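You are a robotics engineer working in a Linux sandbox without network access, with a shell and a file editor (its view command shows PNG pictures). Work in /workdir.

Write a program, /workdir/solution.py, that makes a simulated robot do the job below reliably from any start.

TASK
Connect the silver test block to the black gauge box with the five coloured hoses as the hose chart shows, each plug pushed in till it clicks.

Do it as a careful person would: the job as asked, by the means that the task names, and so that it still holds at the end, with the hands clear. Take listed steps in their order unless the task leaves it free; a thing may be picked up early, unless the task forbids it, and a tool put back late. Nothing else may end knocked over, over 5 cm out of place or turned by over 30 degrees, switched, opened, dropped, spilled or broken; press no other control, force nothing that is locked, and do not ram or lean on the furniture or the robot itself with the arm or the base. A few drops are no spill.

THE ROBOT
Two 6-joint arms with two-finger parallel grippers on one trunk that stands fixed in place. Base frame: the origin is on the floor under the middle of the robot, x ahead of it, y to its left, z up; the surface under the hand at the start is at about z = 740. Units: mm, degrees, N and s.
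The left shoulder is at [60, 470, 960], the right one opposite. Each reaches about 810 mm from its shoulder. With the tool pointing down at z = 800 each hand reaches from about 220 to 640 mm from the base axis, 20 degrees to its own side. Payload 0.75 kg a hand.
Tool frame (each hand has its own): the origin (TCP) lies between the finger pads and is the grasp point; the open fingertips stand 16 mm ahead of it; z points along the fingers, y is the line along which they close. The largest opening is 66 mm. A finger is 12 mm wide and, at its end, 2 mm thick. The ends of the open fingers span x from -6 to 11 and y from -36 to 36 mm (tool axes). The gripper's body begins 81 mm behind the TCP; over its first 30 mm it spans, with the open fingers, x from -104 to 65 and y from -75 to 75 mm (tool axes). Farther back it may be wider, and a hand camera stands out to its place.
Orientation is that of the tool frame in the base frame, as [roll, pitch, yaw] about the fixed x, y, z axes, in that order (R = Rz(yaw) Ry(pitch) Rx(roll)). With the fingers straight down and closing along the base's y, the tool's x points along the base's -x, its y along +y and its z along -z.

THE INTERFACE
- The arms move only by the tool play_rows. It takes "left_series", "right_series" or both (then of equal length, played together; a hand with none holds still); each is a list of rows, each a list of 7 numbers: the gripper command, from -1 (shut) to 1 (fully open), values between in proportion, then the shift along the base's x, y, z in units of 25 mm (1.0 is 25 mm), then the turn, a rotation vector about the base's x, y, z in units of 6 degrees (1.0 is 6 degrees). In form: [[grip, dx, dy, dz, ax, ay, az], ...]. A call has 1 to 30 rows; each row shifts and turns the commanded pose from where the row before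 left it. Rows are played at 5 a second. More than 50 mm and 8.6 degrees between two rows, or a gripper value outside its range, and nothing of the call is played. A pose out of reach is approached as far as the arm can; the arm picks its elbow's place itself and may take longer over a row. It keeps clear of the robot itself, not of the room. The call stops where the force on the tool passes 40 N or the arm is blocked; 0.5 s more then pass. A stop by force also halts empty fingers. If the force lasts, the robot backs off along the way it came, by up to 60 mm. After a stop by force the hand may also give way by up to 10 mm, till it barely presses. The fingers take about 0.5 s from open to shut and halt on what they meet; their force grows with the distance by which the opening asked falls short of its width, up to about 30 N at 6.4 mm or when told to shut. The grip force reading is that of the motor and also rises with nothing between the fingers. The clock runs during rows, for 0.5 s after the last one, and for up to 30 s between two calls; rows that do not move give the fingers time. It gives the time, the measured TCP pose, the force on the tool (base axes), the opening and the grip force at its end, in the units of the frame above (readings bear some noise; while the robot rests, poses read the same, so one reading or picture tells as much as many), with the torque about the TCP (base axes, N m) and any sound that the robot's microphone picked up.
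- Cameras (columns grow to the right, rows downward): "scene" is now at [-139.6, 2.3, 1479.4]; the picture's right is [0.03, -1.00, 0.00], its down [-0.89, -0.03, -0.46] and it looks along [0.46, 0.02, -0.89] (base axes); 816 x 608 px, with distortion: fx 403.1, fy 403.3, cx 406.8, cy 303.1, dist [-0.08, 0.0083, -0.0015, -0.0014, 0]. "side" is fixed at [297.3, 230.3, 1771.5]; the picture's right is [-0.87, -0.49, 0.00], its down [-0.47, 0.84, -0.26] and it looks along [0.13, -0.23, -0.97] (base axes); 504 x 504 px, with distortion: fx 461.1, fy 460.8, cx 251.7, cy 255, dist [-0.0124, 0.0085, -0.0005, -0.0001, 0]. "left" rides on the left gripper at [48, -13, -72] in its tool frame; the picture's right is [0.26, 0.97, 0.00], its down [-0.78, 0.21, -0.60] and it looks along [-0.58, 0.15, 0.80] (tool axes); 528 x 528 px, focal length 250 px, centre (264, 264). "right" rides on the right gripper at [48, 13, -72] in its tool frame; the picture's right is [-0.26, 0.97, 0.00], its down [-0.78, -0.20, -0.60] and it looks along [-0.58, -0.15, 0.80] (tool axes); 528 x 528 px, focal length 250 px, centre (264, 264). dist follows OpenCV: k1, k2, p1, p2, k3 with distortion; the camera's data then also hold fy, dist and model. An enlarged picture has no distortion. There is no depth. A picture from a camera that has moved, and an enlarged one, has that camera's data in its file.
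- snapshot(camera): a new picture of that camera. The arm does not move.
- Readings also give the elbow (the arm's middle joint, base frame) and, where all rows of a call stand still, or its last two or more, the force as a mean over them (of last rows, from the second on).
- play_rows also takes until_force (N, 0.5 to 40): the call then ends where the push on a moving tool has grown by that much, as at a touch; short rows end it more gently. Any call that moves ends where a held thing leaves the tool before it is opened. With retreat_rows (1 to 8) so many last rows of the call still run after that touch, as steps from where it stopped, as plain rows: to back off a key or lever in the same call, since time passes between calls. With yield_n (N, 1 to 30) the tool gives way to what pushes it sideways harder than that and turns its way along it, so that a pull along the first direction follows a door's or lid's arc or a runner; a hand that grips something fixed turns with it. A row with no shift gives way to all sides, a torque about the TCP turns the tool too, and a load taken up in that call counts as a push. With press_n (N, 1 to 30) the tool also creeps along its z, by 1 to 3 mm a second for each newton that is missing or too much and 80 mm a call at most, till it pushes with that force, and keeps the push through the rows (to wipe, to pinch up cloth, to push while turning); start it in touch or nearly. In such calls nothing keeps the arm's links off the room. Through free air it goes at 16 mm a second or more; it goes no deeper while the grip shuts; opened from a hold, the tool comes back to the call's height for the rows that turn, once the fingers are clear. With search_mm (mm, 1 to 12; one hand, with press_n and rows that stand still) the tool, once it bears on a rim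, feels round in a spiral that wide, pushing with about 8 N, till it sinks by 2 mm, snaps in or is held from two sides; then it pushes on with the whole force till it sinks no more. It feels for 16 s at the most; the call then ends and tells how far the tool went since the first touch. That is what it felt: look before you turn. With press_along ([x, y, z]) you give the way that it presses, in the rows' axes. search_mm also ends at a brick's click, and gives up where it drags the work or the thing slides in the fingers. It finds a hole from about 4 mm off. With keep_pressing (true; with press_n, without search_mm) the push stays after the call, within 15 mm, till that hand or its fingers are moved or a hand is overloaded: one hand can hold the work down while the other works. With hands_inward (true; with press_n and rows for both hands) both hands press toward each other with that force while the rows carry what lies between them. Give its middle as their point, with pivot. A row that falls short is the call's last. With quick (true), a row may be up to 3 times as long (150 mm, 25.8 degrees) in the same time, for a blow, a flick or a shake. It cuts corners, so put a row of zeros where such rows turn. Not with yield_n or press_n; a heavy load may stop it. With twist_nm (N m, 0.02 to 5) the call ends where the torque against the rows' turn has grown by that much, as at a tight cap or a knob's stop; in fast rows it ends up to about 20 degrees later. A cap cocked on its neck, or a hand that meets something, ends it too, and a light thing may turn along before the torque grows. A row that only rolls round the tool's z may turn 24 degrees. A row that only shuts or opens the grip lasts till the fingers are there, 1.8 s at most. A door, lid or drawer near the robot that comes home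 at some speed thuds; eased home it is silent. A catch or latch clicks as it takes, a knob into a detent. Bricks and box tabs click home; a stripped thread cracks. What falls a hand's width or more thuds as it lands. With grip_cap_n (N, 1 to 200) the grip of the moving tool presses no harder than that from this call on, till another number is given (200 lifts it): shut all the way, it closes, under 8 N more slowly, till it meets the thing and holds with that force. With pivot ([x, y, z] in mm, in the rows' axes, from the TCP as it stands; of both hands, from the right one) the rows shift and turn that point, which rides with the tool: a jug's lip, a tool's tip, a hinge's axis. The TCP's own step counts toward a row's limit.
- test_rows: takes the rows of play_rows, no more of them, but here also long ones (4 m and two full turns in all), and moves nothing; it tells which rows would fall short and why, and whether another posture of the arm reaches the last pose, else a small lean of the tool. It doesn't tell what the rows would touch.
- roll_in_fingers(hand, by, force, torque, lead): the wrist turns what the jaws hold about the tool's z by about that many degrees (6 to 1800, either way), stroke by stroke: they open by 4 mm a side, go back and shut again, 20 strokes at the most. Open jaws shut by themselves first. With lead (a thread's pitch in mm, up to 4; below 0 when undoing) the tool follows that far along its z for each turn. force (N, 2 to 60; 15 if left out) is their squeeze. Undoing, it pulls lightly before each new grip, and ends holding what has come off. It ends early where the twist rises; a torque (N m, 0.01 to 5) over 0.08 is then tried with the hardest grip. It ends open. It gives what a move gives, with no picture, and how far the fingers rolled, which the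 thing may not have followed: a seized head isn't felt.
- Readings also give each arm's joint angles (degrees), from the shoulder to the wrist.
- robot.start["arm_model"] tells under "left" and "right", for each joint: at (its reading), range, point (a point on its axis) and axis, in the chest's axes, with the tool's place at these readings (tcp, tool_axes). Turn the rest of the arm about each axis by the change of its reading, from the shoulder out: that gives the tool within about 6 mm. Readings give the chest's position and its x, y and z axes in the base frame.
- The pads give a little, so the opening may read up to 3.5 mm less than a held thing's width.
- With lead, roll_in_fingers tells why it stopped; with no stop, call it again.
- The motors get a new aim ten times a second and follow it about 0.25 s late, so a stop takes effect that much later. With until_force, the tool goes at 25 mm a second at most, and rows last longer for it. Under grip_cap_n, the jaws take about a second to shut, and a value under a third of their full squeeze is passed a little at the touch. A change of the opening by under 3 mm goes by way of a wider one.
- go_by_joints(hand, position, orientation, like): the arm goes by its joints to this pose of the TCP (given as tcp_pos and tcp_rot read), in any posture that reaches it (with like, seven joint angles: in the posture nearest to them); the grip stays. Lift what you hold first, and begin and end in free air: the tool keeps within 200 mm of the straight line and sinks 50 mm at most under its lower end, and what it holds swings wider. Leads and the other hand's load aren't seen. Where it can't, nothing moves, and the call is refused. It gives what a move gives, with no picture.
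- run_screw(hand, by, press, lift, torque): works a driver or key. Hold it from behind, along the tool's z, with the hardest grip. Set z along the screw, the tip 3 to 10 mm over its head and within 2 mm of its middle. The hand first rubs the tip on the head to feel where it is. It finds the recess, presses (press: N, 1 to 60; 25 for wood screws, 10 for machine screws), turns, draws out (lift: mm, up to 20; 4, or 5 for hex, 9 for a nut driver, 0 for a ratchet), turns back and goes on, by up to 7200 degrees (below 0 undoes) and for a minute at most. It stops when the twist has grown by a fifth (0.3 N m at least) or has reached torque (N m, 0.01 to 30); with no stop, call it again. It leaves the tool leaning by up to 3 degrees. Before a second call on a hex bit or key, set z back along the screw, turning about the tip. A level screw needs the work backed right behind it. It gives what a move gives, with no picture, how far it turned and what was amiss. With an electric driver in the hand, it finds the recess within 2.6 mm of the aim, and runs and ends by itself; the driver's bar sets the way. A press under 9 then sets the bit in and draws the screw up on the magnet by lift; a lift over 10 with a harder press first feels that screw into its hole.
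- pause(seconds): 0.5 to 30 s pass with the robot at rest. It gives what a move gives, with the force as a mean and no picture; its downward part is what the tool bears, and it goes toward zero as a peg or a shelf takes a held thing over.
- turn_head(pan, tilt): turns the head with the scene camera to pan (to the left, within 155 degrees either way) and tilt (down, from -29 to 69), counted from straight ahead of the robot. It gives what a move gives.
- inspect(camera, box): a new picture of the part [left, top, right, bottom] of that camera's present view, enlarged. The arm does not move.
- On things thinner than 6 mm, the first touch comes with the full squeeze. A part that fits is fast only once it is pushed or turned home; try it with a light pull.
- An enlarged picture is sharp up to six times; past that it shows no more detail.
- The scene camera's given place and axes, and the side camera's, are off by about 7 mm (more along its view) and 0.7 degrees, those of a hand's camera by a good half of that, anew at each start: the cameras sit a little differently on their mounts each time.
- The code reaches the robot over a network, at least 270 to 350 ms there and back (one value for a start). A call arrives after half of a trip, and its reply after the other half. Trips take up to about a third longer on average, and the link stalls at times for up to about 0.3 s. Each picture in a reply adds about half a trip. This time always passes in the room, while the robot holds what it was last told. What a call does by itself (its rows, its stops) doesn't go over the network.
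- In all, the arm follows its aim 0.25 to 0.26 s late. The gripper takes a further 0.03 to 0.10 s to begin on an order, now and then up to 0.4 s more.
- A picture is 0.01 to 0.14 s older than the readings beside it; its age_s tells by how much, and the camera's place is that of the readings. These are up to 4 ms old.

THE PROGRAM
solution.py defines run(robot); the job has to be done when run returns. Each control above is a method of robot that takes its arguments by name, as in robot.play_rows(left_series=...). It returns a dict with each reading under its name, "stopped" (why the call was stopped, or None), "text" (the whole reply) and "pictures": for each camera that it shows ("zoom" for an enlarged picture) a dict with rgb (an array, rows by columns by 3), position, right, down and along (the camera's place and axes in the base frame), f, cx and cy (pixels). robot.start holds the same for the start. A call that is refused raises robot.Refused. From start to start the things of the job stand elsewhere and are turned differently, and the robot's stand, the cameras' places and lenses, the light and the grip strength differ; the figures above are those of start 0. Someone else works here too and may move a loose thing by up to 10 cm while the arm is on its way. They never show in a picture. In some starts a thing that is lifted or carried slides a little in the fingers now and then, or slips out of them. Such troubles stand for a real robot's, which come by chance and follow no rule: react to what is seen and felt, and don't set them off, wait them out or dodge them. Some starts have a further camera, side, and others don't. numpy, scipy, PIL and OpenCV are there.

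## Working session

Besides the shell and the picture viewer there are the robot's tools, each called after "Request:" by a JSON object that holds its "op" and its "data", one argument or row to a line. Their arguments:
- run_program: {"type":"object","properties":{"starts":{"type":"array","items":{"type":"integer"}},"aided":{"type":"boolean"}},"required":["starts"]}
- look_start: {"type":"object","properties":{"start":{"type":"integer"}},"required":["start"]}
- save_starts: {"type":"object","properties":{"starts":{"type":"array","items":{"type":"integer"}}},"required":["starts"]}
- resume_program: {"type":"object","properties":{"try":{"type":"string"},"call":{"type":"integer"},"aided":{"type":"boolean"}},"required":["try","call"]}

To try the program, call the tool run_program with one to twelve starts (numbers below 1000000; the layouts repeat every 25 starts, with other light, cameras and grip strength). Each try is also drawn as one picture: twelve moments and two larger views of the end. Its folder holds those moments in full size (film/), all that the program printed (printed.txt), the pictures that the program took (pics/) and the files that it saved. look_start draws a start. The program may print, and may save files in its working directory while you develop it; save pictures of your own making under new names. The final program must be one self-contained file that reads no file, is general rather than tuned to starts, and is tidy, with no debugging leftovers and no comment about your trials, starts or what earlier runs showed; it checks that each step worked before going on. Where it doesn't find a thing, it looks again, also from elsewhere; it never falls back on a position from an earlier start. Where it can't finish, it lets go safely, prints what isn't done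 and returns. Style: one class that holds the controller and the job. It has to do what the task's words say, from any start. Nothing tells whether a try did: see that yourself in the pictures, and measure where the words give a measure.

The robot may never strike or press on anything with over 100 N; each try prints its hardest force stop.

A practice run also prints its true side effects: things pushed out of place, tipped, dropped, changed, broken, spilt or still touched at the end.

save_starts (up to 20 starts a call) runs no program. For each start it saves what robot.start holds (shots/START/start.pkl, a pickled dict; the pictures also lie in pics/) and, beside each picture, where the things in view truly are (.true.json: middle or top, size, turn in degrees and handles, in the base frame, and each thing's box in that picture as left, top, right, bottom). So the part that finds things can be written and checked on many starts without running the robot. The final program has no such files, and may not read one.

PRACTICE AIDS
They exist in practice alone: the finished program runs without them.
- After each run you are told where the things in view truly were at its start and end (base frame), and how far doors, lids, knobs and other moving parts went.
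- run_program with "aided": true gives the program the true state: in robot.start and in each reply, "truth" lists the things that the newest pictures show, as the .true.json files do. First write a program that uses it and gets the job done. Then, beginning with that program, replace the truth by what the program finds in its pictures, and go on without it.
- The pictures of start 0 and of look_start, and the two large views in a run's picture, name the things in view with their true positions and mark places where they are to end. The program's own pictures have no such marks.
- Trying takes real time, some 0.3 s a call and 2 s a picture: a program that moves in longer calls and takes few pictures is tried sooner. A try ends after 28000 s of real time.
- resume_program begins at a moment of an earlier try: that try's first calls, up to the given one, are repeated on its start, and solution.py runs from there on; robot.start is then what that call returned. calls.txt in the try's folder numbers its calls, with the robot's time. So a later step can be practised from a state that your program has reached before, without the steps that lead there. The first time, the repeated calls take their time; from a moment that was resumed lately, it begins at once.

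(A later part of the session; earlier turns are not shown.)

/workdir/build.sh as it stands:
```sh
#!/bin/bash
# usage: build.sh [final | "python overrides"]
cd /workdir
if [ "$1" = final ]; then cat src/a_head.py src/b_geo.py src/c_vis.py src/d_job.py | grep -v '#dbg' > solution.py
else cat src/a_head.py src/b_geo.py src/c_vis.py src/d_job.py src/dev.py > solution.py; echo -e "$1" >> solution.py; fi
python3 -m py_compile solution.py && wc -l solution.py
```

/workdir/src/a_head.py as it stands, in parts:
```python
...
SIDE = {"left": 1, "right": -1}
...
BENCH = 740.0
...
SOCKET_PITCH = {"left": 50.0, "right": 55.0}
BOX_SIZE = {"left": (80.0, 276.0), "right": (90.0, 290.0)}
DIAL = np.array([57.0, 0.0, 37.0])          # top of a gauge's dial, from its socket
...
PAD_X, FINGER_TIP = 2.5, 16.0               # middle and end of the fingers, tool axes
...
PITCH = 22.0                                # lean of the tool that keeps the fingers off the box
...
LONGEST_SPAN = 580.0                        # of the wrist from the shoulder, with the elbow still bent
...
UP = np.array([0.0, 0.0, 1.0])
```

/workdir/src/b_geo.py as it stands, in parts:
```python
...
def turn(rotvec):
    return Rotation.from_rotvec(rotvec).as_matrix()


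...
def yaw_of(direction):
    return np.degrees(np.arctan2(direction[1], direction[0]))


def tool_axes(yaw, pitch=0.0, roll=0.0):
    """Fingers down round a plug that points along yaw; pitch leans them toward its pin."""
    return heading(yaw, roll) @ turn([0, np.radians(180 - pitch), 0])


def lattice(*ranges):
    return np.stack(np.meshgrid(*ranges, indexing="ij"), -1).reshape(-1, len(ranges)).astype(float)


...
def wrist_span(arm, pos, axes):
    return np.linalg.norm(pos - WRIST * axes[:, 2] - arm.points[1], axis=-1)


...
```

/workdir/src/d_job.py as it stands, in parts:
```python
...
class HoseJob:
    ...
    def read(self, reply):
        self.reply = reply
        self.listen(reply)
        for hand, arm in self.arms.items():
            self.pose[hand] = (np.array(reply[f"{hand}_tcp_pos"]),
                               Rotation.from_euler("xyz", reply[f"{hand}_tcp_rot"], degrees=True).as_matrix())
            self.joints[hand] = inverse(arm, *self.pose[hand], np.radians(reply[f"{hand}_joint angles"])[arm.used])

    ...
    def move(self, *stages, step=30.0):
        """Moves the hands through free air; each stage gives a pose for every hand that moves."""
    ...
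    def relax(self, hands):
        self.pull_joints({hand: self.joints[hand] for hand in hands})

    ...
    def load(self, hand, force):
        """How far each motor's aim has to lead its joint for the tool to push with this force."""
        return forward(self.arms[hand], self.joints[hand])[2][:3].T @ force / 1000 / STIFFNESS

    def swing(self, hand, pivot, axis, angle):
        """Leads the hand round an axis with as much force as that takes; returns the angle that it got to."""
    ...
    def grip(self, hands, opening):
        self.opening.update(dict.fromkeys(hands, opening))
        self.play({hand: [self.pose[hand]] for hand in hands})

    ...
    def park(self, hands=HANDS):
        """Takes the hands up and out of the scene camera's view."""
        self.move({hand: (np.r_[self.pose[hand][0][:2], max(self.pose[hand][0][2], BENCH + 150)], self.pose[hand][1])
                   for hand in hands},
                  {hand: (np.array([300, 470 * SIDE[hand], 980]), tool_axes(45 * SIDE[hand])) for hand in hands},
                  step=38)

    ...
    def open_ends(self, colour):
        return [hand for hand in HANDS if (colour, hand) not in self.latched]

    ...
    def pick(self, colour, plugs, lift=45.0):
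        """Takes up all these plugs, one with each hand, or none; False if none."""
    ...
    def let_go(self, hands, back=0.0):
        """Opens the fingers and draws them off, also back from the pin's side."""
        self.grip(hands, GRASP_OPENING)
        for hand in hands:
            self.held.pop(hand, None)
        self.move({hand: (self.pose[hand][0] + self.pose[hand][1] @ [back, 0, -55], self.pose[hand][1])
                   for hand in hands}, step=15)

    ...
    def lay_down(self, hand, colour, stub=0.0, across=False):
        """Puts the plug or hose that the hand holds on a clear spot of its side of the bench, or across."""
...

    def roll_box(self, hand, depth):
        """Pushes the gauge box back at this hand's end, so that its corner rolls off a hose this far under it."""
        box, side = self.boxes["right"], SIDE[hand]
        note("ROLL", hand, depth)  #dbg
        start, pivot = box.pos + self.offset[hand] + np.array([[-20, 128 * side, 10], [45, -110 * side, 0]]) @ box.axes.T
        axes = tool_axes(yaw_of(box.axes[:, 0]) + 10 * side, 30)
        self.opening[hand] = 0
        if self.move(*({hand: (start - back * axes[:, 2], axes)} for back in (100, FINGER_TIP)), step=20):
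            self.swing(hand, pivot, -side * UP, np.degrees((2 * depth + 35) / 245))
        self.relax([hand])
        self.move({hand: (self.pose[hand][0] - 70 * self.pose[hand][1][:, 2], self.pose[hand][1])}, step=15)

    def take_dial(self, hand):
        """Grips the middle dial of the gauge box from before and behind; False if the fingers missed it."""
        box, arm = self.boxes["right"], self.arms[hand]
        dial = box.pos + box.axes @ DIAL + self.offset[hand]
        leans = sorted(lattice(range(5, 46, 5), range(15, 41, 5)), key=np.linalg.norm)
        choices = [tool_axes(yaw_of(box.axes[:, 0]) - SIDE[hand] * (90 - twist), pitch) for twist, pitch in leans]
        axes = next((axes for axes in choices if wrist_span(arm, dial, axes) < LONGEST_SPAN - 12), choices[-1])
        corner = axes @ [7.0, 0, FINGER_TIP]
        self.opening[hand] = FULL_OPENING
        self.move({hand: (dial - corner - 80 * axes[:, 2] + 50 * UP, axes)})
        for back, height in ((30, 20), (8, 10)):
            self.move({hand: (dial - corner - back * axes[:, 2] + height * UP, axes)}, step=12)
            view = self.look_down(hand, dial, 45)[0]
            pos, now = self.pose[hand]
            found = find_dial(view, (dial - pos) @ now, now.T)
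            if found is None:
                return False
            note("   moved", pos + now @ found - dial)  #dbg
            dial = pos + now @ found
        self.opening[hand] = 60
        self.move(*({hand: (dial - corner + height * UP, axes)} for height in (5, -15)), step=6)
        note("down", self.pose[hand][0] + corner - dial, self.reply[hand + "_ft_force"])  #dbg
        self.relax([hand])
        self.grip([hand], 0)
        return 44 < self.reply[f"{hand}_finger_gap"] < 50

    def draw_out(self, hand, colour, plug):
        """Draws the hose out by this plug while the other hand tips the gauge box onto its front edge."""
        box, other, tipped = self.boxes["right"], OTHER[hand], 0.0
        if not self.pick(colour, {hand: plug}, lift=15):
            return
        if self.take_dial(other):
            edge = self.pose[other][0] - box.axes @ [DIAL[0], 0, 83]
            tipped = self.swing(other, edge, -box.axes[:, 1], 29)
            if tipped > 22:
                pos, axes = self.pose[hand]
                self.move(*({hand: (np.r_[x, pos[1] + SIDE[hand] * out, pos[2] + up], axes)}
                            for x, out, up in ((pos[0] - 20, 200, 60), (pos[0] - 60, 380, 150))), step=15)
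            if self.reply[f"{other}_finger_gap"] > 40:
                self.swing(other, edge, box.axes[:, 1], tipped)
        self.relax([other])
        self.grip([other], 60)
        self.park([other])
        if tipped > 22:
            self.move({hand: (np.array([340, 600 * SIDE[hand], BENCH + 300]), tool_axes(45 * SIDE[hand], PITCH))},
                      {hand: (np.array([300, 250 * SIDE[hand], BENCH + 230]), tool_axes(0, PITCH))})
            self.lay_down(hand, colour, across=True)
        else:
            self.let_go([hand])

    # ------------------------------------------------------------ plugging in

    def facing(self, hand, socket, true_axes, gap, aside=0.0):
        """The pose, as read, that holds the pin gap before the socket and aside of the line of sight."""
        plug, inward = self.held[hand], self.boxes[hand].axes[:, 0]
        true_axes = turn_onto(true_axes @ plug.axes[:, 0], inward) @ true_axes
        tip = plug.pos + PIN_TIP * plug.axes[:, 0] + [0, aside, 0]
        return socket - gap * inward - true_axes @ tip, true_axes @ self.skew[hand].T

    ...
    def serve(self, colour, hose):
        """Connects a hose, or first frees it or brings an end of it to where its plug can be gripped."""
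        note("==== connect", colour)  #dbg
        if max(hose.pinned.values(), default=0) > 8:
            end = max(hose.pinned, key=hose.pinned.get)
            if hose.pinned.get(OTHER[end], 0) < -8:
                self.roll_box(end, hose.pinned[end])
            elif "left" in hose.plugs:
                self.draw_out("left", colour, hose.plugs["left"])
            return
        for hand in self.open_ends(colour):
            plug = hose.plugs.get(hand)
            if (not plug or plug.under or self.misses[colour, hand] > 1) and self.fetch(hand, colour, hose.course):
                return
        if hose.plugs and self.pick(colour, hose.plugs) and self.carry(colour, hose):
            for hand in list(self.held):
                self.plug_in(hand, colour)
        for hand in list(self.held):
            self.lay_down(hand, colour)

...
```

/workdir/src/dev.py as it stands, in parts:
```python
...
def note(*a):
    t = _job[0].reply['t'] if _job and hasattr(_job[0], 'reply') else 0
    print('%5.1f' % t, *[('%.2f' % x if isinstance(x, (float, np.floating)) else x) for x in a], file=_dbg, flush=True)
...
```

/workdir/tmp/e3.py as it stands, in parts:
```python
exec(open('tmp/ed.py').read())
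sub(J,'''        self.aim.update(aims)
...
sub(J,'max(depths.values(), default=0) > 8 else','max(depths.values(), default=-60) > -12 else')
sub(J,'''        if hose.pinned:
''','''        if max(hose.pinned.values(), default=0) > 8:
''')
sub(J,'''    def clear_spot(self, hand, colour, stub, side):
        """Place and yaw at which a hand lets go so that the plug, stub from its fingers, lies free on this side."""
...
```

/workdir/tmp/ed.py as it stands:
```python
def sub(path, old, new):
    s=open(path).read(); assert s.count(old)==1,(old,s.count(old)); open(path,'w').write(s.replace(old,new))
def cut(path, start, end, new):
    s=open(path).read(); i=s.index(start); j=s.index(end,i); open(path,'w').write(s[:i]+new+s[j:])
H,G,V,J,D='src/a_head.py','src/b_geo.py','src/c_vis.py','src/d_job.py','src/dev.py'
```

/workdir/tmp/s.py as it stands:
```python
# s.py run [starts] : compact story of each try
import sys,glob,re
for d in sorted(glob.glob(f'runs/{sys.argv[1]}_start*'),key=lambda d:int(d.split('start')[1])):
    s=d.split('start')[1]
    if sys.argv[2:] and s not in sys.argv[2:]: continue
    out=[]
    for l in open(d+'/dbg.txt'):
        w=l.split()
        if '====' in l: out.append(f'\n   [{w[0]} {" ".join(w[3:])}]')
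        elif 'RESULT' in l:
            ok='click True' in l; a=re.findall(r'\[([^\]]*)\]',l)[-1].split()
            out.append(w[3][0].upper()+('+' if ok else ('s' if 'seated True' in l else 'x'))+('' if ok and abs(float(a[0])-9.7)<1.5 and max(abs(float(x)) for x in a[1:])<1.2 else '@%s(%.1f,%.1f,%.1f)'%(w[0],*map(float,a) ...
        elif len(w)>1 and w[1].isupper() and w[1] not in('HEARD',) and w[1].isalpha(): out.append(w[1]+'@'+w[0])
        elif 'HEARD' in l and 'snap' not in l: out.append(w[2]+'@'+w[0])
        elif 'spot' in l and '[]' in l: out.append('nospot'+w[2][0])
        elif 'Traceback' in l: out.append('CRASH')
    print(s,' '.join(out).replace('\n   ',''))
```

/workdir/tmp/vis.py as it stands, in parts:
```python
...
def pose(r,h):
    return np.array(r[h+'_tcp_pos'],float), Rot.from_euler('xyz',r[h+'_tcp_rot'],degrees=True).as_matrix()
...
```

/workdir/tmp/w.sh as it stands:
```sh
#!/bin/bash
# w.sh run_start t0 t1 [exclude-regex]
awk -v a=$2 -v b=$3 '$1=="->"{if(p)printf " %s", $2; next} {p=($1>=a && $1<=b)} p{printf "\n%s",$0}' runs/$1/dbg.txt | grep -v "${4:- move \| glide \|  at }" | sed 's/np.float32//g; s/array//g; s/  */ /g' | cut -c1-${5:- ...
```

Request:
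{"op": "run_program", "data": {
  "starts": [4,19,44,69],
  "aided": true
}}

```text
start 4: the program ran to its end; ended at 228 s after 128 calls; force stops 0; side effects: none; picture: runs/035_start4/film.png
truly, at the start (base frame, mm): blue test hose middle [426.0, 91.0, 745.0]; blue test plug middle [413.0, 363.0, 747.0], turned 0.0 degrees; blue test plug middle [426.0, -182.0, 748.0], turned 176.0 degrees; green test hose middle [296.0, 62.0, 743.0]; green test plug middle [283.0, 336.0, 749.0], turned 173.0 degrees; green test plug middle [308.0, -212.0, 749.0], turned 3.0 degrees; red test hose middle [459.0, 108.0, 743.0]; red test plug middle [493.0, 376.0, 749.0], turned -175.0 degrees; red test plug middle [374.0, -152.0, 749.0], turned 158.0 degrees; yellow test hose middle [578.0, 41.0, 743.0]; yellow test plug middle [512.0, 307.0, 749.0], turned 14.0 degrees; yellow test plug middle [645.0, -225.0, 749.0], turned -166.0 degrees; white test hose middle [332.0, 133.0, 743.0]; white test plug middle [343.0, 407.0, 749.0], turned 168.0 degrees; white test plug middle [321.0, -141.0, 749.0], turned -1.0 degrees; silver test block middle [623.0, 267.0, 773.0], turned -88.0 degrees
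truly, at the end (base frame, mm): blue test hose middle [426.0, 91.0, 745.0]; blue test plug middle [413.0, 363.0, 747.0], turned 0.0 degrees; blue test plug middle [427.0, -182.0, 748.0], turned 176.0 degrees; green test hose middle [296.0, 62.0, 743.0]; green test plug middle [283.0, 336.0, 749.0], turned 179.0 degrees; green test plug middle [308.0, -212.0, 749.0], turned 13.0 degrees; red test hose middle [457.0, 108.0, 743.0]; red test plug middle [492.0, 377.0, 749.0], turned -178.0 degrees; red test plug middle [374.0, -152.0, 749.0], turned -15.0 degrees; yellow test hose middle [424.0, 41.0, 759.0]; yellow test plug middle [489.0, -155.0, 775.0], turned 89.0 degrees; yellow test plug middle [573.0, 216.0, 776.0], turned 92.0 degrees; white test hose middle [332.0, 133.0, 743.0]; white test plug middle [343.0, 407.0, 749.0], turned 174.0 degrees; white test plug middle [321.0, -141.0, 749.0], turned 0.0 degrees; blue check valve middle [360.0, -391.0, 755.0], turned 130.0 degrees
Not connected: blue hose at the test block, blue hose at the gauge box, green hose at the test block, green hose at the gauge box, red hose at the test block, red hose at the gauge box, white hose at the test block, white hose at the gauge box

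start 19: the program ran to its end; ended at 106 s after 66 calls; force stops 0; side effects: none; picture: runs/035_start19/film.png
truly, at the start (base frame, mm): blue test hose middle [374.0, 78.0, 743.0]; blue test plug middle [378.0, 352.0, 749.0], turned 0.0 degrees; blue test plug middle [370.0, -196.0, 749.0], turned 1.0 degrees; green test hose middle [215.0, 97.0, 743.0]; green test plug middle [214.0, 371.0, 749.0], turned 171.0 degrees; green test plug middle [216.0, -177.0, 749.0], turned 1.0 degrees; red test hose middle [327.0, 54.0, 743.0]; red test plug middle [321.0, 328.0, 749.0], turned 6.0 degrees; red test plug middle [334.0, -220.0, 749.0], turned 2.0 degrees; yellow test hose middle [491.0, -64.0, 743.0]; yellow test plug middle [440.0, 205.0, 749.0], turned -170.0 degrees; yellow test plug middle [543.0, -333.0, 749.0], turned 11.0 degrees; white test hose middle [280.0, 23.0, 743.0]; white test plug middle [275.0, 297.0, 749.0], turned 172.0 degrees; white test plug middle [286.0, -251.0, 749.0], turned 2.0 degrees; silver test block middle [526.0, 225.0, 773.0], turned -95.0 degrees
truly, at the end (base frame, mm): blue test hose middle [374.0, 78.0, 743.0]; blue test plug middle [378.0, 352.0, 749.0], turned 0.0 degrees; blue test plug middle [370.0, -196.0, 749.0], turned 1.0 degrees; green test hose middle [215.0, 97.0, 743.0]; green test plug middle [214.0, 371.0, 749.0], turned 171.0 degrees; green test plug middle [216.0, -177.0, 749.0], turned 1.0 degrees; red test hose middle [327.0, 54.0, 743.0]; red test plug middle [321.0, 328.0, 749.0], turned 6.0 degrees; red test plug middle [334.0, -220.0, 749.0], turned 2.0 degrees; yellow test hose middle [525.0, -81.0, 744.0]; yellow test plug middle [452.0, 180.0, 748.0], turned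 -172.0 degrees; yellow test plug middle [588.0, -334.0, 748.0], turned -21.0 degrees; white test hose middle [280.0, 23.0, 743.0]; white test plug middle [275.0, 297.0, 749.0], turned 172.0 degrees; white test plug middle [286.0, -251.0, 749.0], turned 2.0 degrees; blue check valve middle [310.0, -441.0, 755.0], turned 130.0 degrees
Not connected: blue hose at the test block, blue hose at the gauge box, green hose at the test block, green hose at the gauge box, red hose at the test block, red hose at the gauge box, yellow hose at the test block, yellow hose at the gauge box, white hose at the test block, white hose at the gauge box

start 44: the program ran to its end; ended at 99 s after 56 calls; force stops 0; side effects: none; picture: runs/035_start44/film.png
truly, at the start (base frame, mm): blue test hose middle [374.0, 78.0, 743.0]; blue test plug middle [378.0, 352.0, 749.0], turned 0.0 degrees; blue test plug middle [370.0, -196.0, 749.0], turned 1.0 degrees; green test hose middle [215.0, 97.0, 743.0]; green test plug middle [214.0, 371.0, 749.0], turned 171.0 degrees; green test plug middle [216.0, -177.0, 749.0], turned 1.0 degrees; red test hose middle [327.0, 54.0, 743.0]; red test plug middle [320.0, 328.0, 749.0], turned 6.0 degrees; red test plug middle [334.0, -220.0, 749.0], turned 2.0 degrees; yellow test hose middle [491.0, -64.0, 743.0]; yellow test plug middle [440.0, 205.0, 749.0], turned -170.0 degrees; yellow test plug middle [543.0, -333.0, 749.0], turned 11.0 degrees; white test hose middle [280.0, 23.0, 743.0]; white test plug middle [275.0, 297.0, 749.0], turned 172.0 degrees; white test plug middle [286.0, -251.0, 749.0], turned 2.0 degrees; black gauge box middle [524.0, -88.0, 778.0], turned -90.0 degrees
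truly, at the end (base frame, mm): blue test hose middle [374.0, 78.0, 743.0]; blue test plug middle [378.0, 352.0, 749.0], turned 0.0 degrees; blue test plug middle [370.0, -196.0, 749.0], turned 1.0 degrees; green test hose middle [215.0, 97.0, 743.0]; green test plug middle [214.0, 371.0, 749.0], turned 171.0 degrees; green test plug middle [216.0, -177.0, 749.0], turned 1.0 degrees; red test hose middle [327.0, 54.0, 743.0]; red test plug middle [320.0, 328.0, 749.0], turned 6.0 degrees; red test plug middle [334.0, -220.0, 749.0], turned 2.0 degrees; yellow test hose middle [516.0, -72.0, 744.0]; yellow test plug middle [454.0, 190.0, 748.0], turned -174.0 degrees; yellow test plug middle [597.0, -326.0, 747.0], turned 0.0 degrees; white test hose middle [280.0, 23.0, 743.0]; white test plug middle [275.0, 297.0, 749.0], turned 172.0 degrees; white test plug middle [286.0, -251.0, 749.0], turned 2.0 degrees; blue check valve middle [310.0, -441.0, 755.0], turned 130.0 degrees
Not connected: blue hose at the test block, blue hose at the gauge box, green hose at the test block, green hose at the gauge box, red hose at the test block, red hose at the gauge box, yellow hose at the test block, yellow hose at the gauge box, white hose at the test block, white hose at the gauge box

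start 69: the program ran to its end; ended at 117 s after 72 calls; force stops 1, the hardest at 40 N; side effects: none; picture: runs/035_start69/film.png
truly, at the start (base frame, mm): blue test hose middle [374.0, 78.0, 743.0]; blue test plug middle [378.0, 352.0, 749.0], turned 0.0 degrees; blue test plug middle [370.0, -196.0, 749.0], turned 1.0 degrees; green test hose middle [215.0, 97.0, 743.0]; green test plug middle [214.0, 371.0, 749.0], turned 171.0 degrees; green test plug middle [216.0, -177.0, 749.0], turned 1.0 degrees; red test hose middle [327.0, 54.0, 743.0]; red test plug middle [321.0, 328.0, 749.0], turned 6.0 degrees; red test plug middle [334.0, -220.0, 749.0], turned 2.0 degrees; yellow test hose middle [491.0, -64.0, 743.0]; yellow test plug middle [440.0, 205.0, 749.0], turned -170.0 degrees; yellow test plug middle [543.0, -333.0, 749.0], turned 11.0 degrees; white test hose middle [280.0, 23.0, 743.0]; white test plug middle [275.0, 297.0, 749.0], turned 172.0 degrees; white test plug middle [286.0, -251.0, 749.0], turned 2.0 degrees; black gauge box middle [524.0, -88.0, 778.0], turned -90.0 degrees
truly, at the end (base frame, mm): blue test hose middle [374.0, 78.0, 743.0]; blue test plug middle [378.0, 352.0, 749.0], turned 1.0 degrees; blue test plug middle [370.0, -196.0, 749.0], turned 175.0 degrees; green test hose middle [215.0, 97.0, 743.0]; green test plug middle [214.0, 371.0, 749.0], turned 171.0 degrees; green test plug middle [216.0, -177.0, 749.0], turned 1.0 degrees; red test hose middle [325.0, 54.0, 743.0]; red test plug middle [321.0, 328.0, 749.0], turned 117.0 degrees; red test plug middle [334.0, -220.0, 749.0], turned 3.0 degrees; yellow test hose middle [427.0, -89.0, 746.0]; yellow test plug middle [328.0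, 147.0, 748.0], turned -177.0 degrees; yellow test plug middle [442.0, -304.0, 750.0], turned -63.0 degrees; white test hose middle [280.0, 23.0, 743.0]; white test plug middle [275.0, 297.0, 749.0], turned 172.0 degrees; white test plug middle [286.0, -251.0, 749.0], turned 2.0 degrees; blue check valve middle [310.0, -441.0, 755.0], turned 130.0 degrees
Not connected: blue hose at the test block, blue hose at the gauge box, green hose at the test block, green hose at the gauge box, red hose at the test block, red hose at the gauge box, yellow hose at the test block, yellow hose at the gauge box, white hose at the test block, white hose at the gauge box
```

```bash
cd /workdir; python3 tmp/s.py 035; python3 tmp/sv.py 3 620 035_start19:10,60,106 035_start44:10,60,106 035_start69:10,60,117; for s in 19 44 69; do tmp/w.sh 035_start$s 48 120 "hose [brwg]\| box \|  at \| glide\|order\| move" 150; echo; done
```

```text
4 [21.3 yellow] CROWDED@28.9 LAY@97.5 [120.0 yellow] R+ L+@220.2(11.5,-0.1,0.2)
19 [21.0 yellow] ROLL@21.0 [61.1 yellow] BADHOLD@93.0 MISSED@97.0
44 [20.9 yellow] ROLL@20.9 [60.4 yellow] STOPPED@91.2
69 [20.6 yellow] ROLL@20.6 [59.8 yellow] STOPPED@95.3 LAY@95.3 LAY@103.7 STOPPED@107.1

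 49.0 swing right 21.97 7.45 [-0.28 -6.69 -7.6 ] [-7.1, -1.5, -4.4] 0.00
 50.5 swing right 23.86 7.40 [-1.47 -4.98 -8.3 ] [-18.1, -7.7, 4.0] 0.00
 52.0 swing right 26.07 6.93 [ 0.76 -2.63 1.2 ] [-13.4, -5.7, -1.2] 0.00
 53.4 swing right 27.81 6.96 [-1.72 -4.82 -9.4 ] [-19.0, -8.6, 3.3] 0.00
 61.1 hose yellow 296 set() {'left': np.float64(-2.0), 'right': np.float64(0.0)} [('left', ([443., 170.]), 100.0, (1.4), set()), ('right', ([ 572., -3
 61.1 ==== connect yellow
 71.0 spot left [(([-8.95, -3.89]), 95.0, (1.22), (0.87))]
 71.0 lying left [438.43 176.71 745.95] [ 2.43 -4.29 0.43] yaw 99.37 rel [21.27 5.99 63.94] 26.60 q 0.68 o003
 71.0 lying left [438.55 176.35 746.32] [ 2.55 -4.65 0.79] yaw -80.77 rel [21.47 5.94 63.45] -26.26 q 0.54 o004
 71.0 spot right [(([ 9.5 , -5.14]), -100.0, (1.34), (1.0))]
 71.0 lying right [ 591.4 -329.54 748.22] [ 0.4 -1.54 -5.33] yaw -105.93 rel [ 5.54 7.41 63.36] 19.90 q 0.74 o005
 71.0 lying right [ 591.4 -329.53 748.26] [ 0.4 -1.53 -5.29] yaw 74.11 rel [ 5.54 7.41 63.32] -19.79 q 0.58 o006
 71.0 grasp left [ 0.33 0.39 -0.86] 22.00
 71.0 grasp right [ 0.11 -0.43 -0.89] 28.00
 76.7 lying left [440.85 186.86 741.81] [ 2.42 10.15 -4.15] yaw 100.64 rel [-1.26 -2.35 41.24] 18.74 q 0.77 o007
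 76.7 lying right [ 590.3 -327.25 748.57] [-1.1 2.29 0.36] yaw -105.22 rel [ 3.9 0.98 31.25] 22.74 q 0.72 o008
 76.7 test_rows: left hand would fall short: row 1 (row 1: joint 6 at its end (1 is at the shoulder); short by 11.0 mm and 2.0 degrees; another postur
 76.7 test_rows: left hand would fall short: row 1 (row 1: joint 6 at its end (1 is at the shoulder); short by 26.0 mm and 7.0 degrees; another postur
 76.7 grasp left [ 0.3 0.38 -0.88] 22.00
 76.7 grasp right [ 0.02 -0.4 -0.91] 28.00
 82.3 lying left [442.39 186.59 743.13] [ 1.54 -0.27 1.33] yaw 100.63 rel [ 0.49 0.51 16.49] 18.39 q 0.76 o009
 82.3 lying right [ 589.49 -328.59 747.29] [-0.81 -1.35 -1.28] yaw -105.45 rel [ 2.12 -3.45 17.9 ] 21.86 q 0.72 o010
 82.3 grasp left [ 0.3 0.43 -0.85] 22.00
 82.3 grasp right [ 0.02 -0.41 -0.91] 28.00
 86.5 lying left [442. 187.3 742.35] [-0.38 0.71 -0.78] yaw 100.80 rel [ 2.31 2.46 15.86] 21.85 q 0.72 o011
 86.5 lying right [ 589.34 -328.52 747.51] [-0.15 0.08 0.22] yaw -105.44 rel [ 0.83 -1.89 13.3 ] 21.89 q 0.72 o012
 93.0 held left [ 2.33 0.42 16.8 ] pitch 22.81 yaw 0.28 q 0.76 gap 14.10 o013
 93.0 held right [ 0.97 0.25 19.88] pitch 17.04 yaw 2.98 q 0.59 gap 14.40 o014
 93.0 BADHOLD right
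 97.0 MISSED ['right']
104.8 hose yellow 298 set() {'left': np.float64(-4.0), 'right': np.float64(3.5)} [('left', ([446., 170.]), 100.0, (1.39), set()), ('right', ([ 574., -


 48.4 swing right 21.48 8.32 [-2.18 -3.91 -8.7 ] [-18.6, -8.8, 3.4] 0.00
 49.9 swing right 24.05 7.40 [ 1.2 -6.51 0.2 ] [-13.2, -4.8, -1.9] 0.00
 51.4 swing right 25.30 8.19 [ -4.46 -5.55 -10.6 ] [-18.1, -9.2, 5.0] 0.00
 52.8 swing right 27.47 7.79 [ 0.42 -3.16 -1.4 ] [-14.6, -5.4, -1.0] 0.00
 60.4 hose yellow 303 set() {'left': np.float64(-4.0), 'right': np.float64(-3.0)} [('left', ([455., 181.]), 100.0, (1.4), set())]
 60.4 ==== connect yellow
 70.2 spot left [(([-8.09, -7.58]), 100.0, (1.22), (0.83))]
 70.2 lying left [438.5 176.15 745.99] [ 2.5 -1.85 0.27] yaw 99.85 rel [22.88 5.06 61.91] 25.40 q 0.64 o003
 70.2 lying left [438.65 175.73 746.46] [ 2.65 -2.27 0.74] yaw -80.22 rel [23.1 4.99 61.3 ] -25.54 q 0.52 o004
 70.2 grasp left [ 0.24 0.39 -0.89] 22.00
 74.0 lying left [440.93 183.96 742.44] [ 2.43 7.81 -3.55] yaw 100.72 rel [-2.34 -1.33 40.44] 20.34 q 0.70 o005
 74.0 grasp left [ 0.23 0.42 -0.88] 22.00
 77.6 lying left [442.16 184.79 743.05] [1.23 0.83 0.61] yaw 100.90 rel [ 0.53 0.3 16.93] 21.32 q 0.67 o006
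 77.6 grasp left [ 0.23 0.42 -0.88] 22.00
 80.4 lying left [442.16 184.57 743.04] [ 0. -0.22 -0.01] yaw 100.87 rel [ 1.02 0.49 16.58] 21.84 q 0.68 o007
 85.9 held left [ 2.13 0.45 17.31] pitch 21.85 yaw -0.52 q 0.63 gap 14.00 o008
 91.2 STOPPED stopped in row 17 (left hand): the held thing left the tool; the commanded pose is now the measured one
 97.8 hose yellow 348 set() {'left': np.float64(-14.0), 'right': np.float64(4.0)} [('left', ([461., 191.]), 95.0, (1.4), set()), ('right', ([ 609., -3


 49.3 swing right 23.38 8.10 [-1. -2.36 -2.3 ] [-14.6, -6.1, -3.7] 0.00
 50.8 swing right 24.63 8.89 [-4.45 -5.92 -9.9 ] [-19.0, -7.4, 3.7] 0.00
 52.2 swing right 26.77 8.51 [ 0.16 -3.94 -0.8 ] [-14.9, -6.9, -1.5] 0.00
 59.8 hose yellow 297 set() {'left': np.float64(-1.0), 'right': np.float64(-5.0)} [('left', ([432., 187.]), 100.0, (1.39), set()), ('right', ([ 569., 
 59.8 ==== connect yellow
 69.5 spot left [(([-8.5, -6. ]), 95.0, (1.22), (0.74))]
 69.5 lying left [439.59 175.59 745.75] [ 1.59 -3.41 0.19] yaw 99.08 rel [23.47 4.49 60.88] 26.31 q 0.66 o003
 69.5 lying left [439.64 175.41 745.89] [ 1.64 -3.59 0.33] yaw -81.00 rel [23.58 4.47 60.68] -25.66 q 0.54 o004
 69.5 spot right [(([ 2.35, -11.91]), -110.0, (1.34), (1.0))]
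 69.5 lying right [ 584.57 -328.68 748.43] [ 0.57 -2.68 -6.22] yaw -110.74 rel [-3.59 7.62 65.68] 17.25 q 0.72 o005
 69.5 lying right [ 584.62 -328.49 748.68] [ 0.62 -2.49 -5.98] yaw 69.30 rel [-3.48 7.63 65.38] -17.36 q 0.55 o006
 69.5 grasp left [ 0.33 0.39 -0.86] 22.00
 69.5 grasp right [ 0.14 -0.47 -0.87] 22.00
 75.1 lying left [441.89 185.57 741.5 ] [ 2.3 9.99 -4.25] yaw 100.46 rel [-4.21 0.34 42.46] 18.70 q 0.76 o007
 75.1 lying right [ 583.13 -325.33 749.59] [-1.44 3.35 1.16] yaw -109.89 rel [ 5.33 -1.93 30.22] 23.05 q 0.79 o008
 75.1 grasp left [ 0.3 0.44 -0.84] 22.00
 75.1 grasp right [ 0.08 -0.43 -0.9 ] 28.00
 79.8 lying left [442.67 185.92 741.9 ] [0.79 0.34 0.4 ] yaw 100.57 rel [ 2.5 3.2 17.73] 21.79 q 0.72 o009
 79.8 lying right [ 582.25 -326.21 748.73] [-0.89 -0.88 -0.86] yaw -110.02 rel [ 3.67 -3.32 17.94] 21.68 q 0.77 o010
 79.8 test_rows: left hand would fall short: row 1 (row 1: joint 6 at its end (1 is at the shoulder); short by 6.0 mm and 1.0 degrees; another posture
 79.8 test_rows: left hand would fall short: row 1 (row 1: joint 6 at its end (1 is at the shoulder); short by 11.0 mm and 6.0 degrees; another postur
 79.8 grasp left [ 0.3 0.38 -0.87] 22.00
 79.8 grasp right [ 0.08 -0.43 -0.9 ] 28.00
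 84.8 lying left [443.53 185.59 742.51] [ 0.86 -0.33 0.6 ] yaw 100.46 rel [ 0.98 2.68 15.92] 18.42 q 0.74 o011
 84.8 lying right [ 582.31 -326.43 748.63] [ 0.07 -0.22 -0.1 ] yaw -109.99 rel [ 3.63 -1.04 13.82] 22.12 q 0.76 o012
 91.2 held left [ 0.32 0.54 16.41] pitch 19.92 yaw -0.06 q 0.72 gap 14.10 o013
 91.2 held right [ 3.69 -0.6 15.76] pitch 17.71 yaw 1.23 q 0.74 gap 14.10 o014
 95.3 STOPPED stopped in row 6 (right hand): the force on the tool passed its limit at 40 N (the readings are from after the stop); the commanded pose
 95.3 LAY left [344.5 78. 748.5] 80 0.00
103.7 LAY right [ 432.65 -198.09 748.5 ] -80 0.00
107.1 STOPPED stopped in row 11 (right hand): the held thing left the tool; the commanded pose is now the measured one
116.3 hose yellow 334 set() {'right': np.float64(-9.0)} [('left', ([313., 155.]), 90.0, (1.4), set()), ('right', ([ 433., -292.]), -135.0, (1.38), set
```

View /workdir/tmp/a.png

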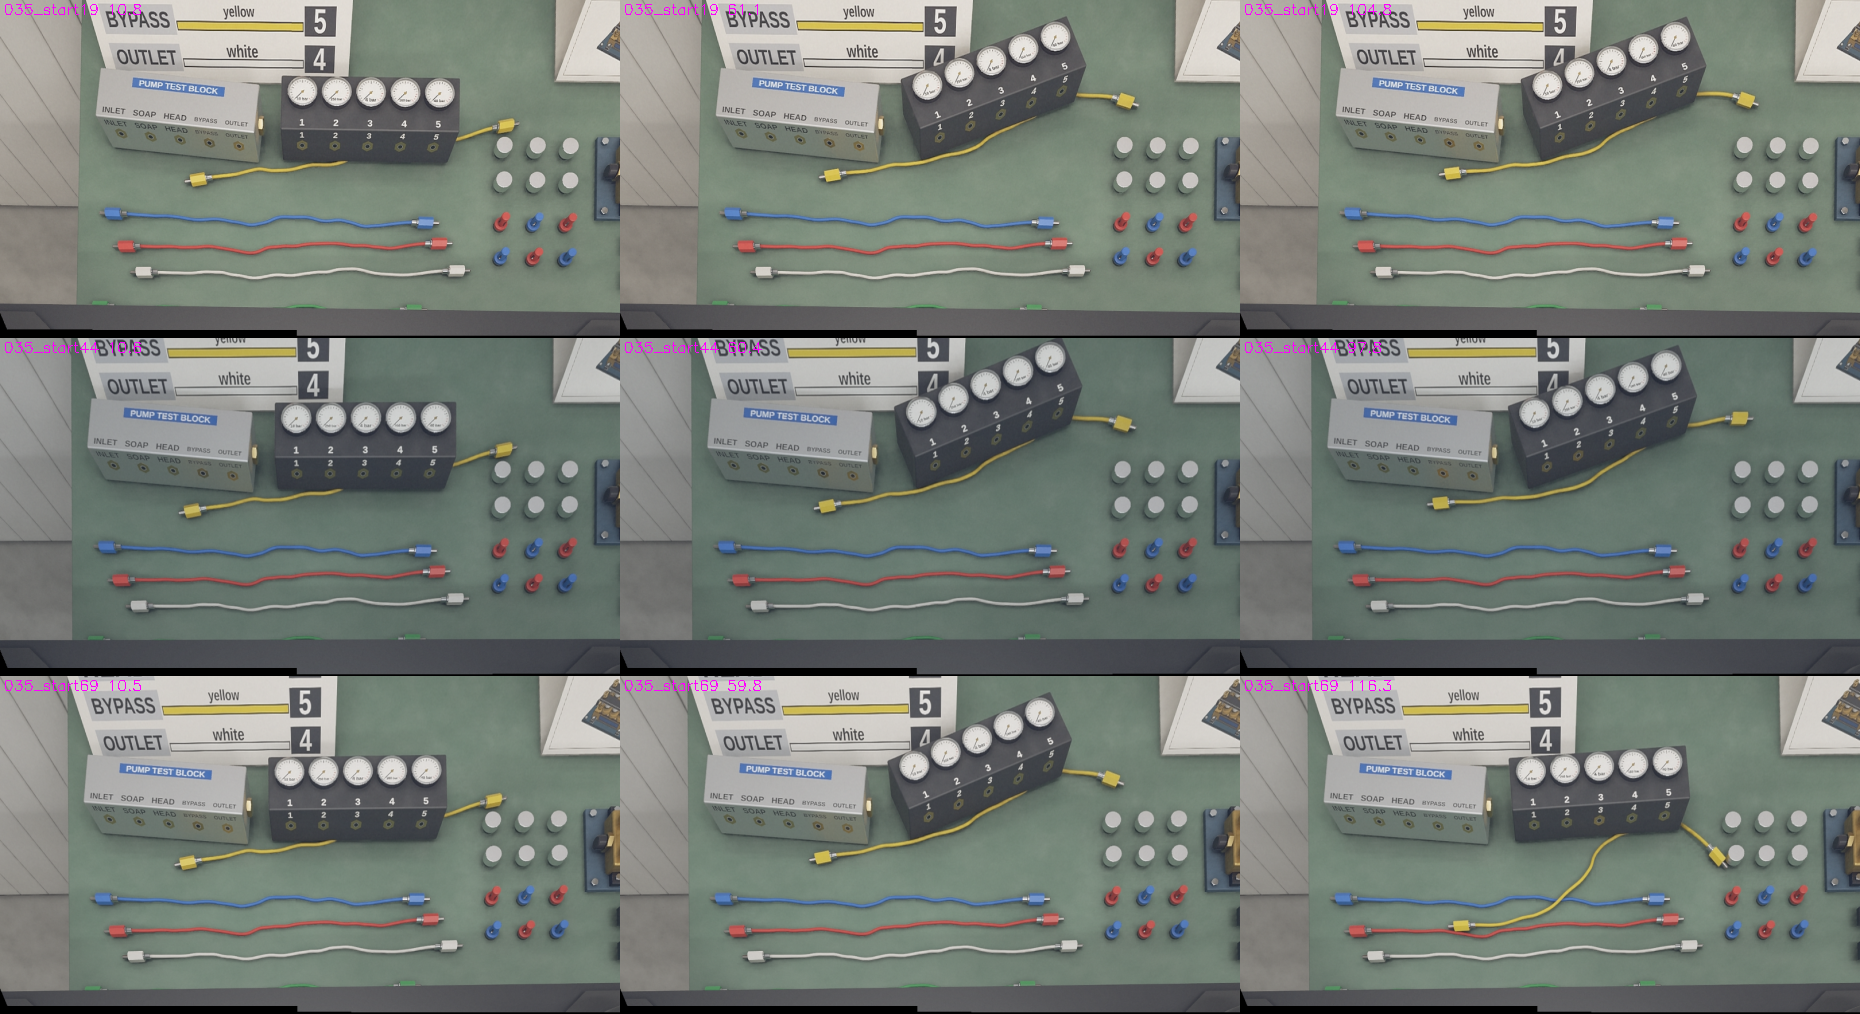

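```bash
cd /workdir; python3 - <<'E'
import json,glob
for f in glob.glob('shots/19/pics/*scene*.true.json')+glob.glob('shots/19/*scene*.true.json'):
    T=json.load(open(f)); T=T if isinstance(T,list) else T.get('things',T)
    for x in T:
        if any(k in x['name'] for k in ('chart','gauge','block','board','card')): print(x)
E
ls shots/19 shots/19/pics 2>/dev/null; python3 - <<'E'
import cv2,numpy as np,glob
a=cv2.imread('/workdir/runs/035_start19/film/'+sorted(glob.os.listdir('/workdir/runs/035_start19/film'))[5]); print(a.shape)
import pickle
s=pickle.load(open('/workdir/shots/19/start.pkl','rb')); print(list(s['pictures']))
im=s['pictures']['scene']['rgb'][:,:,::-1][0:330,150:650]; cv2.imwrite('/workdir/tmp/a.png',cv2.resize(im,None,fx=2,fy=2))
E
```

```text
{'name': 'silver test block', 'centre': [526.0, 225.0, 773.0], 'size': [276.0, 80.0, 66.0], 'yaw': -95.0, 'tilt': 0, 'foot_top_z': [740.0, 806.0], 'box': [301, 245, 420, 307]}
shots/19:
pics
start.pkl

shots/19/pics:
000_left.json
000_left.png
000_left.true.json
000_right.json
000_right.png
000_right.true.json
000_scene.json
000_scene.png
000_scene.true.json
000_side.json
000_side.png
000_side.true.json
(400, 640, 3)
['scene', 'right', 'left', 'side']
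```

View /workdir/tmp/a.png

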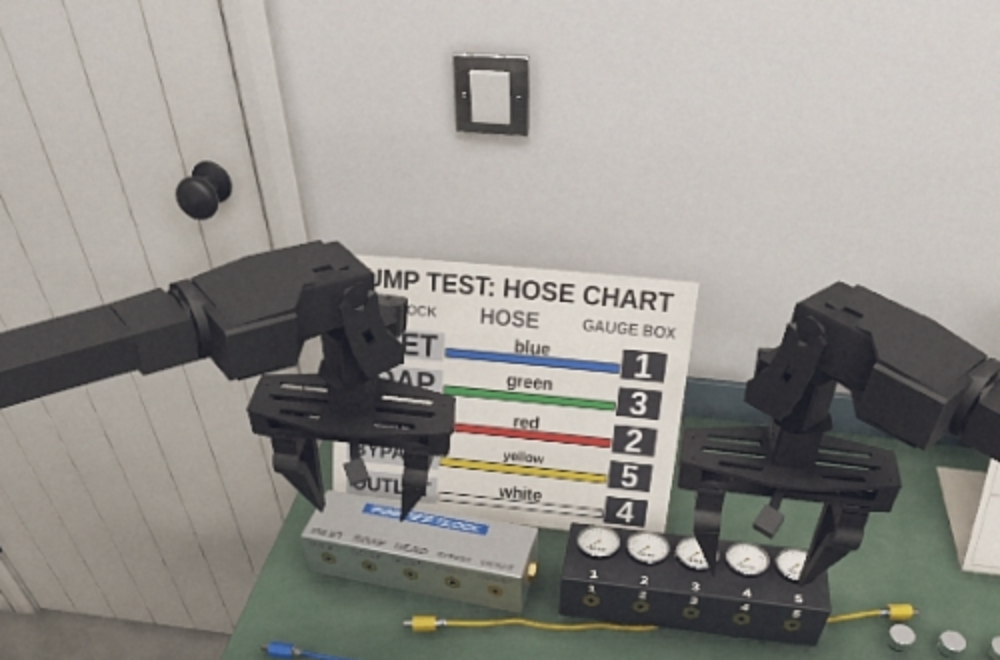

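```bash
cd /workdir; cat > tmp/e4.py <<'E'
exec(open('tmp/ed.py').read())
cut(J,'''    def roll_box(self, hand, depth):''','''        corner = axes @ [7.0, 0, FINGER_TIP]''','''    def take_dial(self, hand, dial, edge, tipping):
        """Grips a dial from before and behind, to tip it round an edge; False if the fingers missed it."""
        arm, yaw = self.arms[hand], yaw_of(self.boxes["right"].axes[:, 0])
        leans = sorted(lattice(range(5, 46, 5), range(15, 41, 5)), key=np.linalg.norm)
        for twist, pitch in leans:
            axes = tool_axes(yaw - SIDE[hand] * (90 - twist), pitch)
            if all(wrist_span(arm, edge + rot @ (dial - edge), rot @ axes) < LONGEST_SPAN - 12
                   for rot in (np.eye(3), tipping)):
                break
        note("dial grip", twist, pitch)  #dbg
''')
cut(J,'''    def draw_out(self, hand, colour, plug):''','''    # ------------------------------------------------------------ plugging in''','''    def draw_out(self, colour, hose):
        """Draws the hose out by its left plug while the right hand tips the gauge box off it."""
        box, free = self.boxes["right"], False
        if "left" not in hose.plugs or not self.pick(colour, {"left": hose.plugs["left"]}, lift=15):
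            return
        dial, lever, axis, angle = DIAL, DIAL[0], -box.axes[:, 1], 29
        if hose.pinned.get("left", 0) < 8:
            # The hose runs under the front edge, so the box goes backward, by a dial clear of the chart.
            dial, lever, axis, angle = DIAL - [0, SOCKET_PITCH["right"], 0], DIAL[0] - BOX_SIZE["right"][0], -axis, 17
        dial, to_edge = box.pos + self.offset["right"] + box.axes @ dial, -box.axes @ [lever, 0, 73]
        if self.take_dial("right", dial, dial + to_edge, turn(axis * np.radians(angle))):
            edge = self.pose["right"][0] + to_edge - 10 * UP
            tipped = self.swing("right", edge, axis, angle)
            if tipped > 0.75 * angle:
                pos, axes = self.pose["left"]
                free = self.move(*({"left": (pos + shift, axes)} for shift in ([-20, 200, 60], [-60, 380, 150])), step=15)
            if self.reply["right_finger_gap"] > 40:
                self.swing("right", edge, -axis, tipped)
        self.relax(["right"])
        self.grip(["right"], 60)
        self.park(["right"])
        if free:
            self.move({"left": (np.array([340, 600, BENCH + 300]), tool_axes(45, PITCH))},
                      {"left": (np.array([300, 250, BENCH + 230]), tool_axes(0, PITCH))})
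            self.lay_down("left", colour, across=True)
        else:
            self.let_go(["left"])

''')
cut(J,'''        if max(hose.pinned.values(), default=0) > 8:''','''        for hand in self.open_ends(colour):
            plug = hose.plugs.get(hand)''','''        if hose.pinned:
            self.draw_out(colour, hose)
            return
''')
E
python3 tmp/e4.py;  ./build.sh "ROUNDS=1"
```

```text
1556 solution.py
```

Request:
{"op": "run_program", "data": {
  "starts": [19,44,69],
  "aided": true
}}

```text
start 19: the program ran to its end; ended at 83 s after 43 calls; force stops 0; side effects: none; picture: runs/036_start19/film.png
truly, at the start (base frame, mm): blue test hose middle [374.0, 78.0, 743.0]; blue test plug middle [378.0, 352.0, 749.0], turned 0.0 degrees; blue test plug middle [370.0, -196.0, 749.0], turned 1.0 degrees; green test hose middle [215.0, 97.0, 743.0]; green test plug middle [214.0, 371.0, 749.0], turned 171.0 degrees; green test plug middle [216.0, -177.0, 749.0], turned 1.0 degrees; red test hose middle [327.0, 54.0, 743.0]; red test plug middle [321.0, 328.0, 749.0], turned 6.0 degrees; red test plug middle [334.0, -220.0, 749.0], turned 2.0 degrees; yellow test hose middle [491.0, -64.0, 743.0]; yellow test plug middle [440.0, 205.0, 749.0], turned -170.0 degrees; yellow test plug middle [543.0, -333.0, 749.0], turned 11.0 degrees; white test hose middle [280.0, 23.0, 743.0]; white test plug middle [275.0, 297.0, 749.0], turned 172.0 degrees; white test plug middle [286.0, -251.0, 749.0], turned 2.0 degrees; silver test block middle [526.0, 225.0, 773.0], turned -95.0 degrees
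truly, at the end (base frame, mm): blue test hose middle [374.0, 78.0, 743.0]; blue test plug middle [378.0, 352.0, 749.0], turned 0.0 degrees; blue test plug middle [370.0, -196.0, 749.0], turned 1.0 degrees; green test hose middle [215.0, 97.0, 743.0]; green test plug middle [214.0, 371.0, 749.0], turned 171.0 degrees; green test plug middle [216.0, -177.0, 749.0], turned 1.0 degrees; red test hose middle [327.0, 54.0, 743.0]; red test plug middle [321.0, 328.0, 749.0], turned 6.0 degrees; red test plug middle [334.0, -220.0, 749.0], turned 2.0 degrees; yellow test hose middle [491.0, -65.0, 743.0]; yellow test plug middle [445.0, 205.0, 749.0], turned -172.0 degrees; yellow test plug middle [543.0, -333.0, 749.0], turned 11.0 degrees; white test hose middle [280.0, 23.0, 743.0]; white test plug middle [275.0, 297.0, 749.0], turned 172.0 degrees; white test plug middle [286.0, -251.0, 749.0], turned 2.0 degrees; blue check valve middle [310.0, -441.0, 755.0], turned 130.0 degrees
Not connected: blue hose at the test block, blue hose at the gauge box, green hose at the test block, green hose at the gauge box, red hose at the test block, red hose at the gauge box, yellow hose at the test block, yellow hose at the gauge box, white hose at the test block, white hose at the gauge box

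start 44: the program ran to its end; ended at 94 s after 50 calls; force stops 0; side effects: none; picture: runs/036_start44/film.png
truly, at the start (base frame, mm): blue test hose middle [374.0, 78.0, 743.0]; blue test plug middle [378.0, 352.0, 749.0], turned 0.0 degrees; blue test plug middle [370.0, -196.0, 749.0], turned 1.0 degrees; green test hose middle [215.0, 97.0, 743.0]; green test plug middle [214.0, 371.0, 749.0], turned 171.0 degrees; green test plug middle [216.0, -177.0, 749.0], turned 1.0 degrees; red test hose middle [327.0, 54.0, 743.0]; red test plug middle [320.0, 328.0, 749.0], turned 6.0 degrees; red test plug middle [334.0, -220.0, 749.0], turned 2.0 degrees; yellow test hose middle [491.0, -64.0, 743.0]; yellow test plug middle [440.0, 205.0, 749.0], turned -170.0 degrees; yellow test plug middle [543.0, -333.0, 749.0], turned 11.0 degrees; white test hose middle [280.0, 23.0, 743.0]; white test plug middle [275.0, 297.0, 749.0], turned 172.0 degrees; white test plug middle [286.0, -251.0, 749.0], turned 2.0 degrees; black gauge box middle [524.0, -88.0, 778.0], turned -90.0 degrees
truly, at the end (base frame, mm): blue test hose middle [374.0, 78.0, 743.0]; blue test plug middle [378.0, 352.0, 749.0], turned 0.0 degrees; blue test plug middle [370.0, -196.0, 749.0], turned 1.0 degrees; green test hose middle [215.0, 97.0, 743.0]; green test plug middle [214.0, 371.0, 749.0], turned 171.0 degrees; green test plug middle [216.0, -177.0, 749.0], turned 1.0 degrees; red test hose middle [327.0, 54.0, 743.0]; red test plug middle [320.0, 328.0, 749.0], turned 6.0 degrees; red test plug middle [334.0, -220.0, 749.0], turned 2.0 degrees; yellow test hose middle [499.0, -167.0, 743.0]; yellow test plug middle [411.0, 91.0, 749.0], turned -155.0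 degrees; yellow test plug middle [556.0, -435.0, 749.0], turned 11.0 degrees; white test hose middle [280.0, 23.0, 743.0]; white test plug middle [275.0, 297.0, 749.0], turned 172.0 degrees; white test plug middle [286.0, -251.0, 749.0], turned 2.0 degrees; blue check valve middle [310.0, -441.0, 755.0], turned 130.0 degrees
Not connected: blue hose at the test block, blue hose at the gauge box, green hose at the test block, green hose at the gauge box, red hose at the test block, red hose at the gauge box, yellow hose at the test block, yellow hose at the gauge box, white hose at the test block, white hose at the gauge box

start 69: the program ran to its end; ended at 84 s after 45 calls; force stops 0; side effects: none; picture: runs/036_start69/film.png
truly, at the start (base frame, mm): blue test hose middle [374.0, 78.0, 743.0]; blue test plug middle [378.0, 352.0, 749.0], turned 0.0 degrees; blue test plug middle [370.0, -196.0, 749.0], turned 1.0 degrees; green test hose middle [215.0, 97.0, 743.0]; green test plug middle [214.0, 371.0, 749.0], turned 171.0 degrees; green test plug middle [216.0, -177.0, 749.0], turned 1.0 degrees; red test hose middle [327.0, 54.0, 743.0]; red test plug middle [321.0, 328.0, 749.0], turned 6.0 degrees; red test plug middle [334.0, -220.0, 749.0], turned 2.0 degrees; yellow test hose middle [491.0, -64.0, 743.0]; yellow test plug middle [440.0, 205.0, 749.0], turned -170.0 degrees; yellow test plug middle [543.0, -333.0, 749.0], turned 11.0 degrees; white test hose middle [280.0, 23.0, 743.0]; white test plug middle [275.0, 297.0, 749.0], turned 172.0 degrees; white test plug middle [286.0, -251.0, 749.0], turned 2.0 degrees; black gauge box middle [524.0, -88.0, 778.0], turned -90.0 degrees
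truly, at the end (base frame, mm): blue test hose middle [374.0, 78.0, 743.0]; blue test plug middle [378.0, 352.0, 749.0], turned 0.0 degrees; blue test plug middle [370.0, -196.0, 749.0], turned 1.0 degrees; green test hose middle [215.0, 97.0, 743.0]; green test plug middle [214.0, 371.0, 749.0], turned 171.0 degrees; green test plug middle [216.0, -177.0, 749.0], turned 1.0 degrees; red test hose middle [327.0, 54.0, 743.0]; red test plug middle [321.0, 328.0, 749.0], turned 6.0 degrees; red test plug middle [334.0, -220.0, 749.0], turned 2.0 degrees; yellow test hose middle [488.0, -66.0, 743.0]; yellow test plug middle [438.0, 203.0, 749.0], turned -172.0 degrees; yellow test plug middle [543.0, -333.0, 749.0], turned 11.0 degrees; white test hose middle [280.0, 23.0, 743.0]; white test plug middle [275.0, 297.0, 749.0], turned 172.0 degrees; white test plug middle [286.0, -251.0, 749.0], turned 2.0 degrees; blue check valve middle [310.0, -441.0, 755.0], turned 130.0 degrees
Not connected: blue hose at the test block, blue hose at the gauge box, green hose at the test block, green hose at the gauge box, red hose at the test block, red hose at the gauge box, yellow hose at the test block, yellow hose at the gauge box, white hose at the test block, white hose at the gauge box
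```

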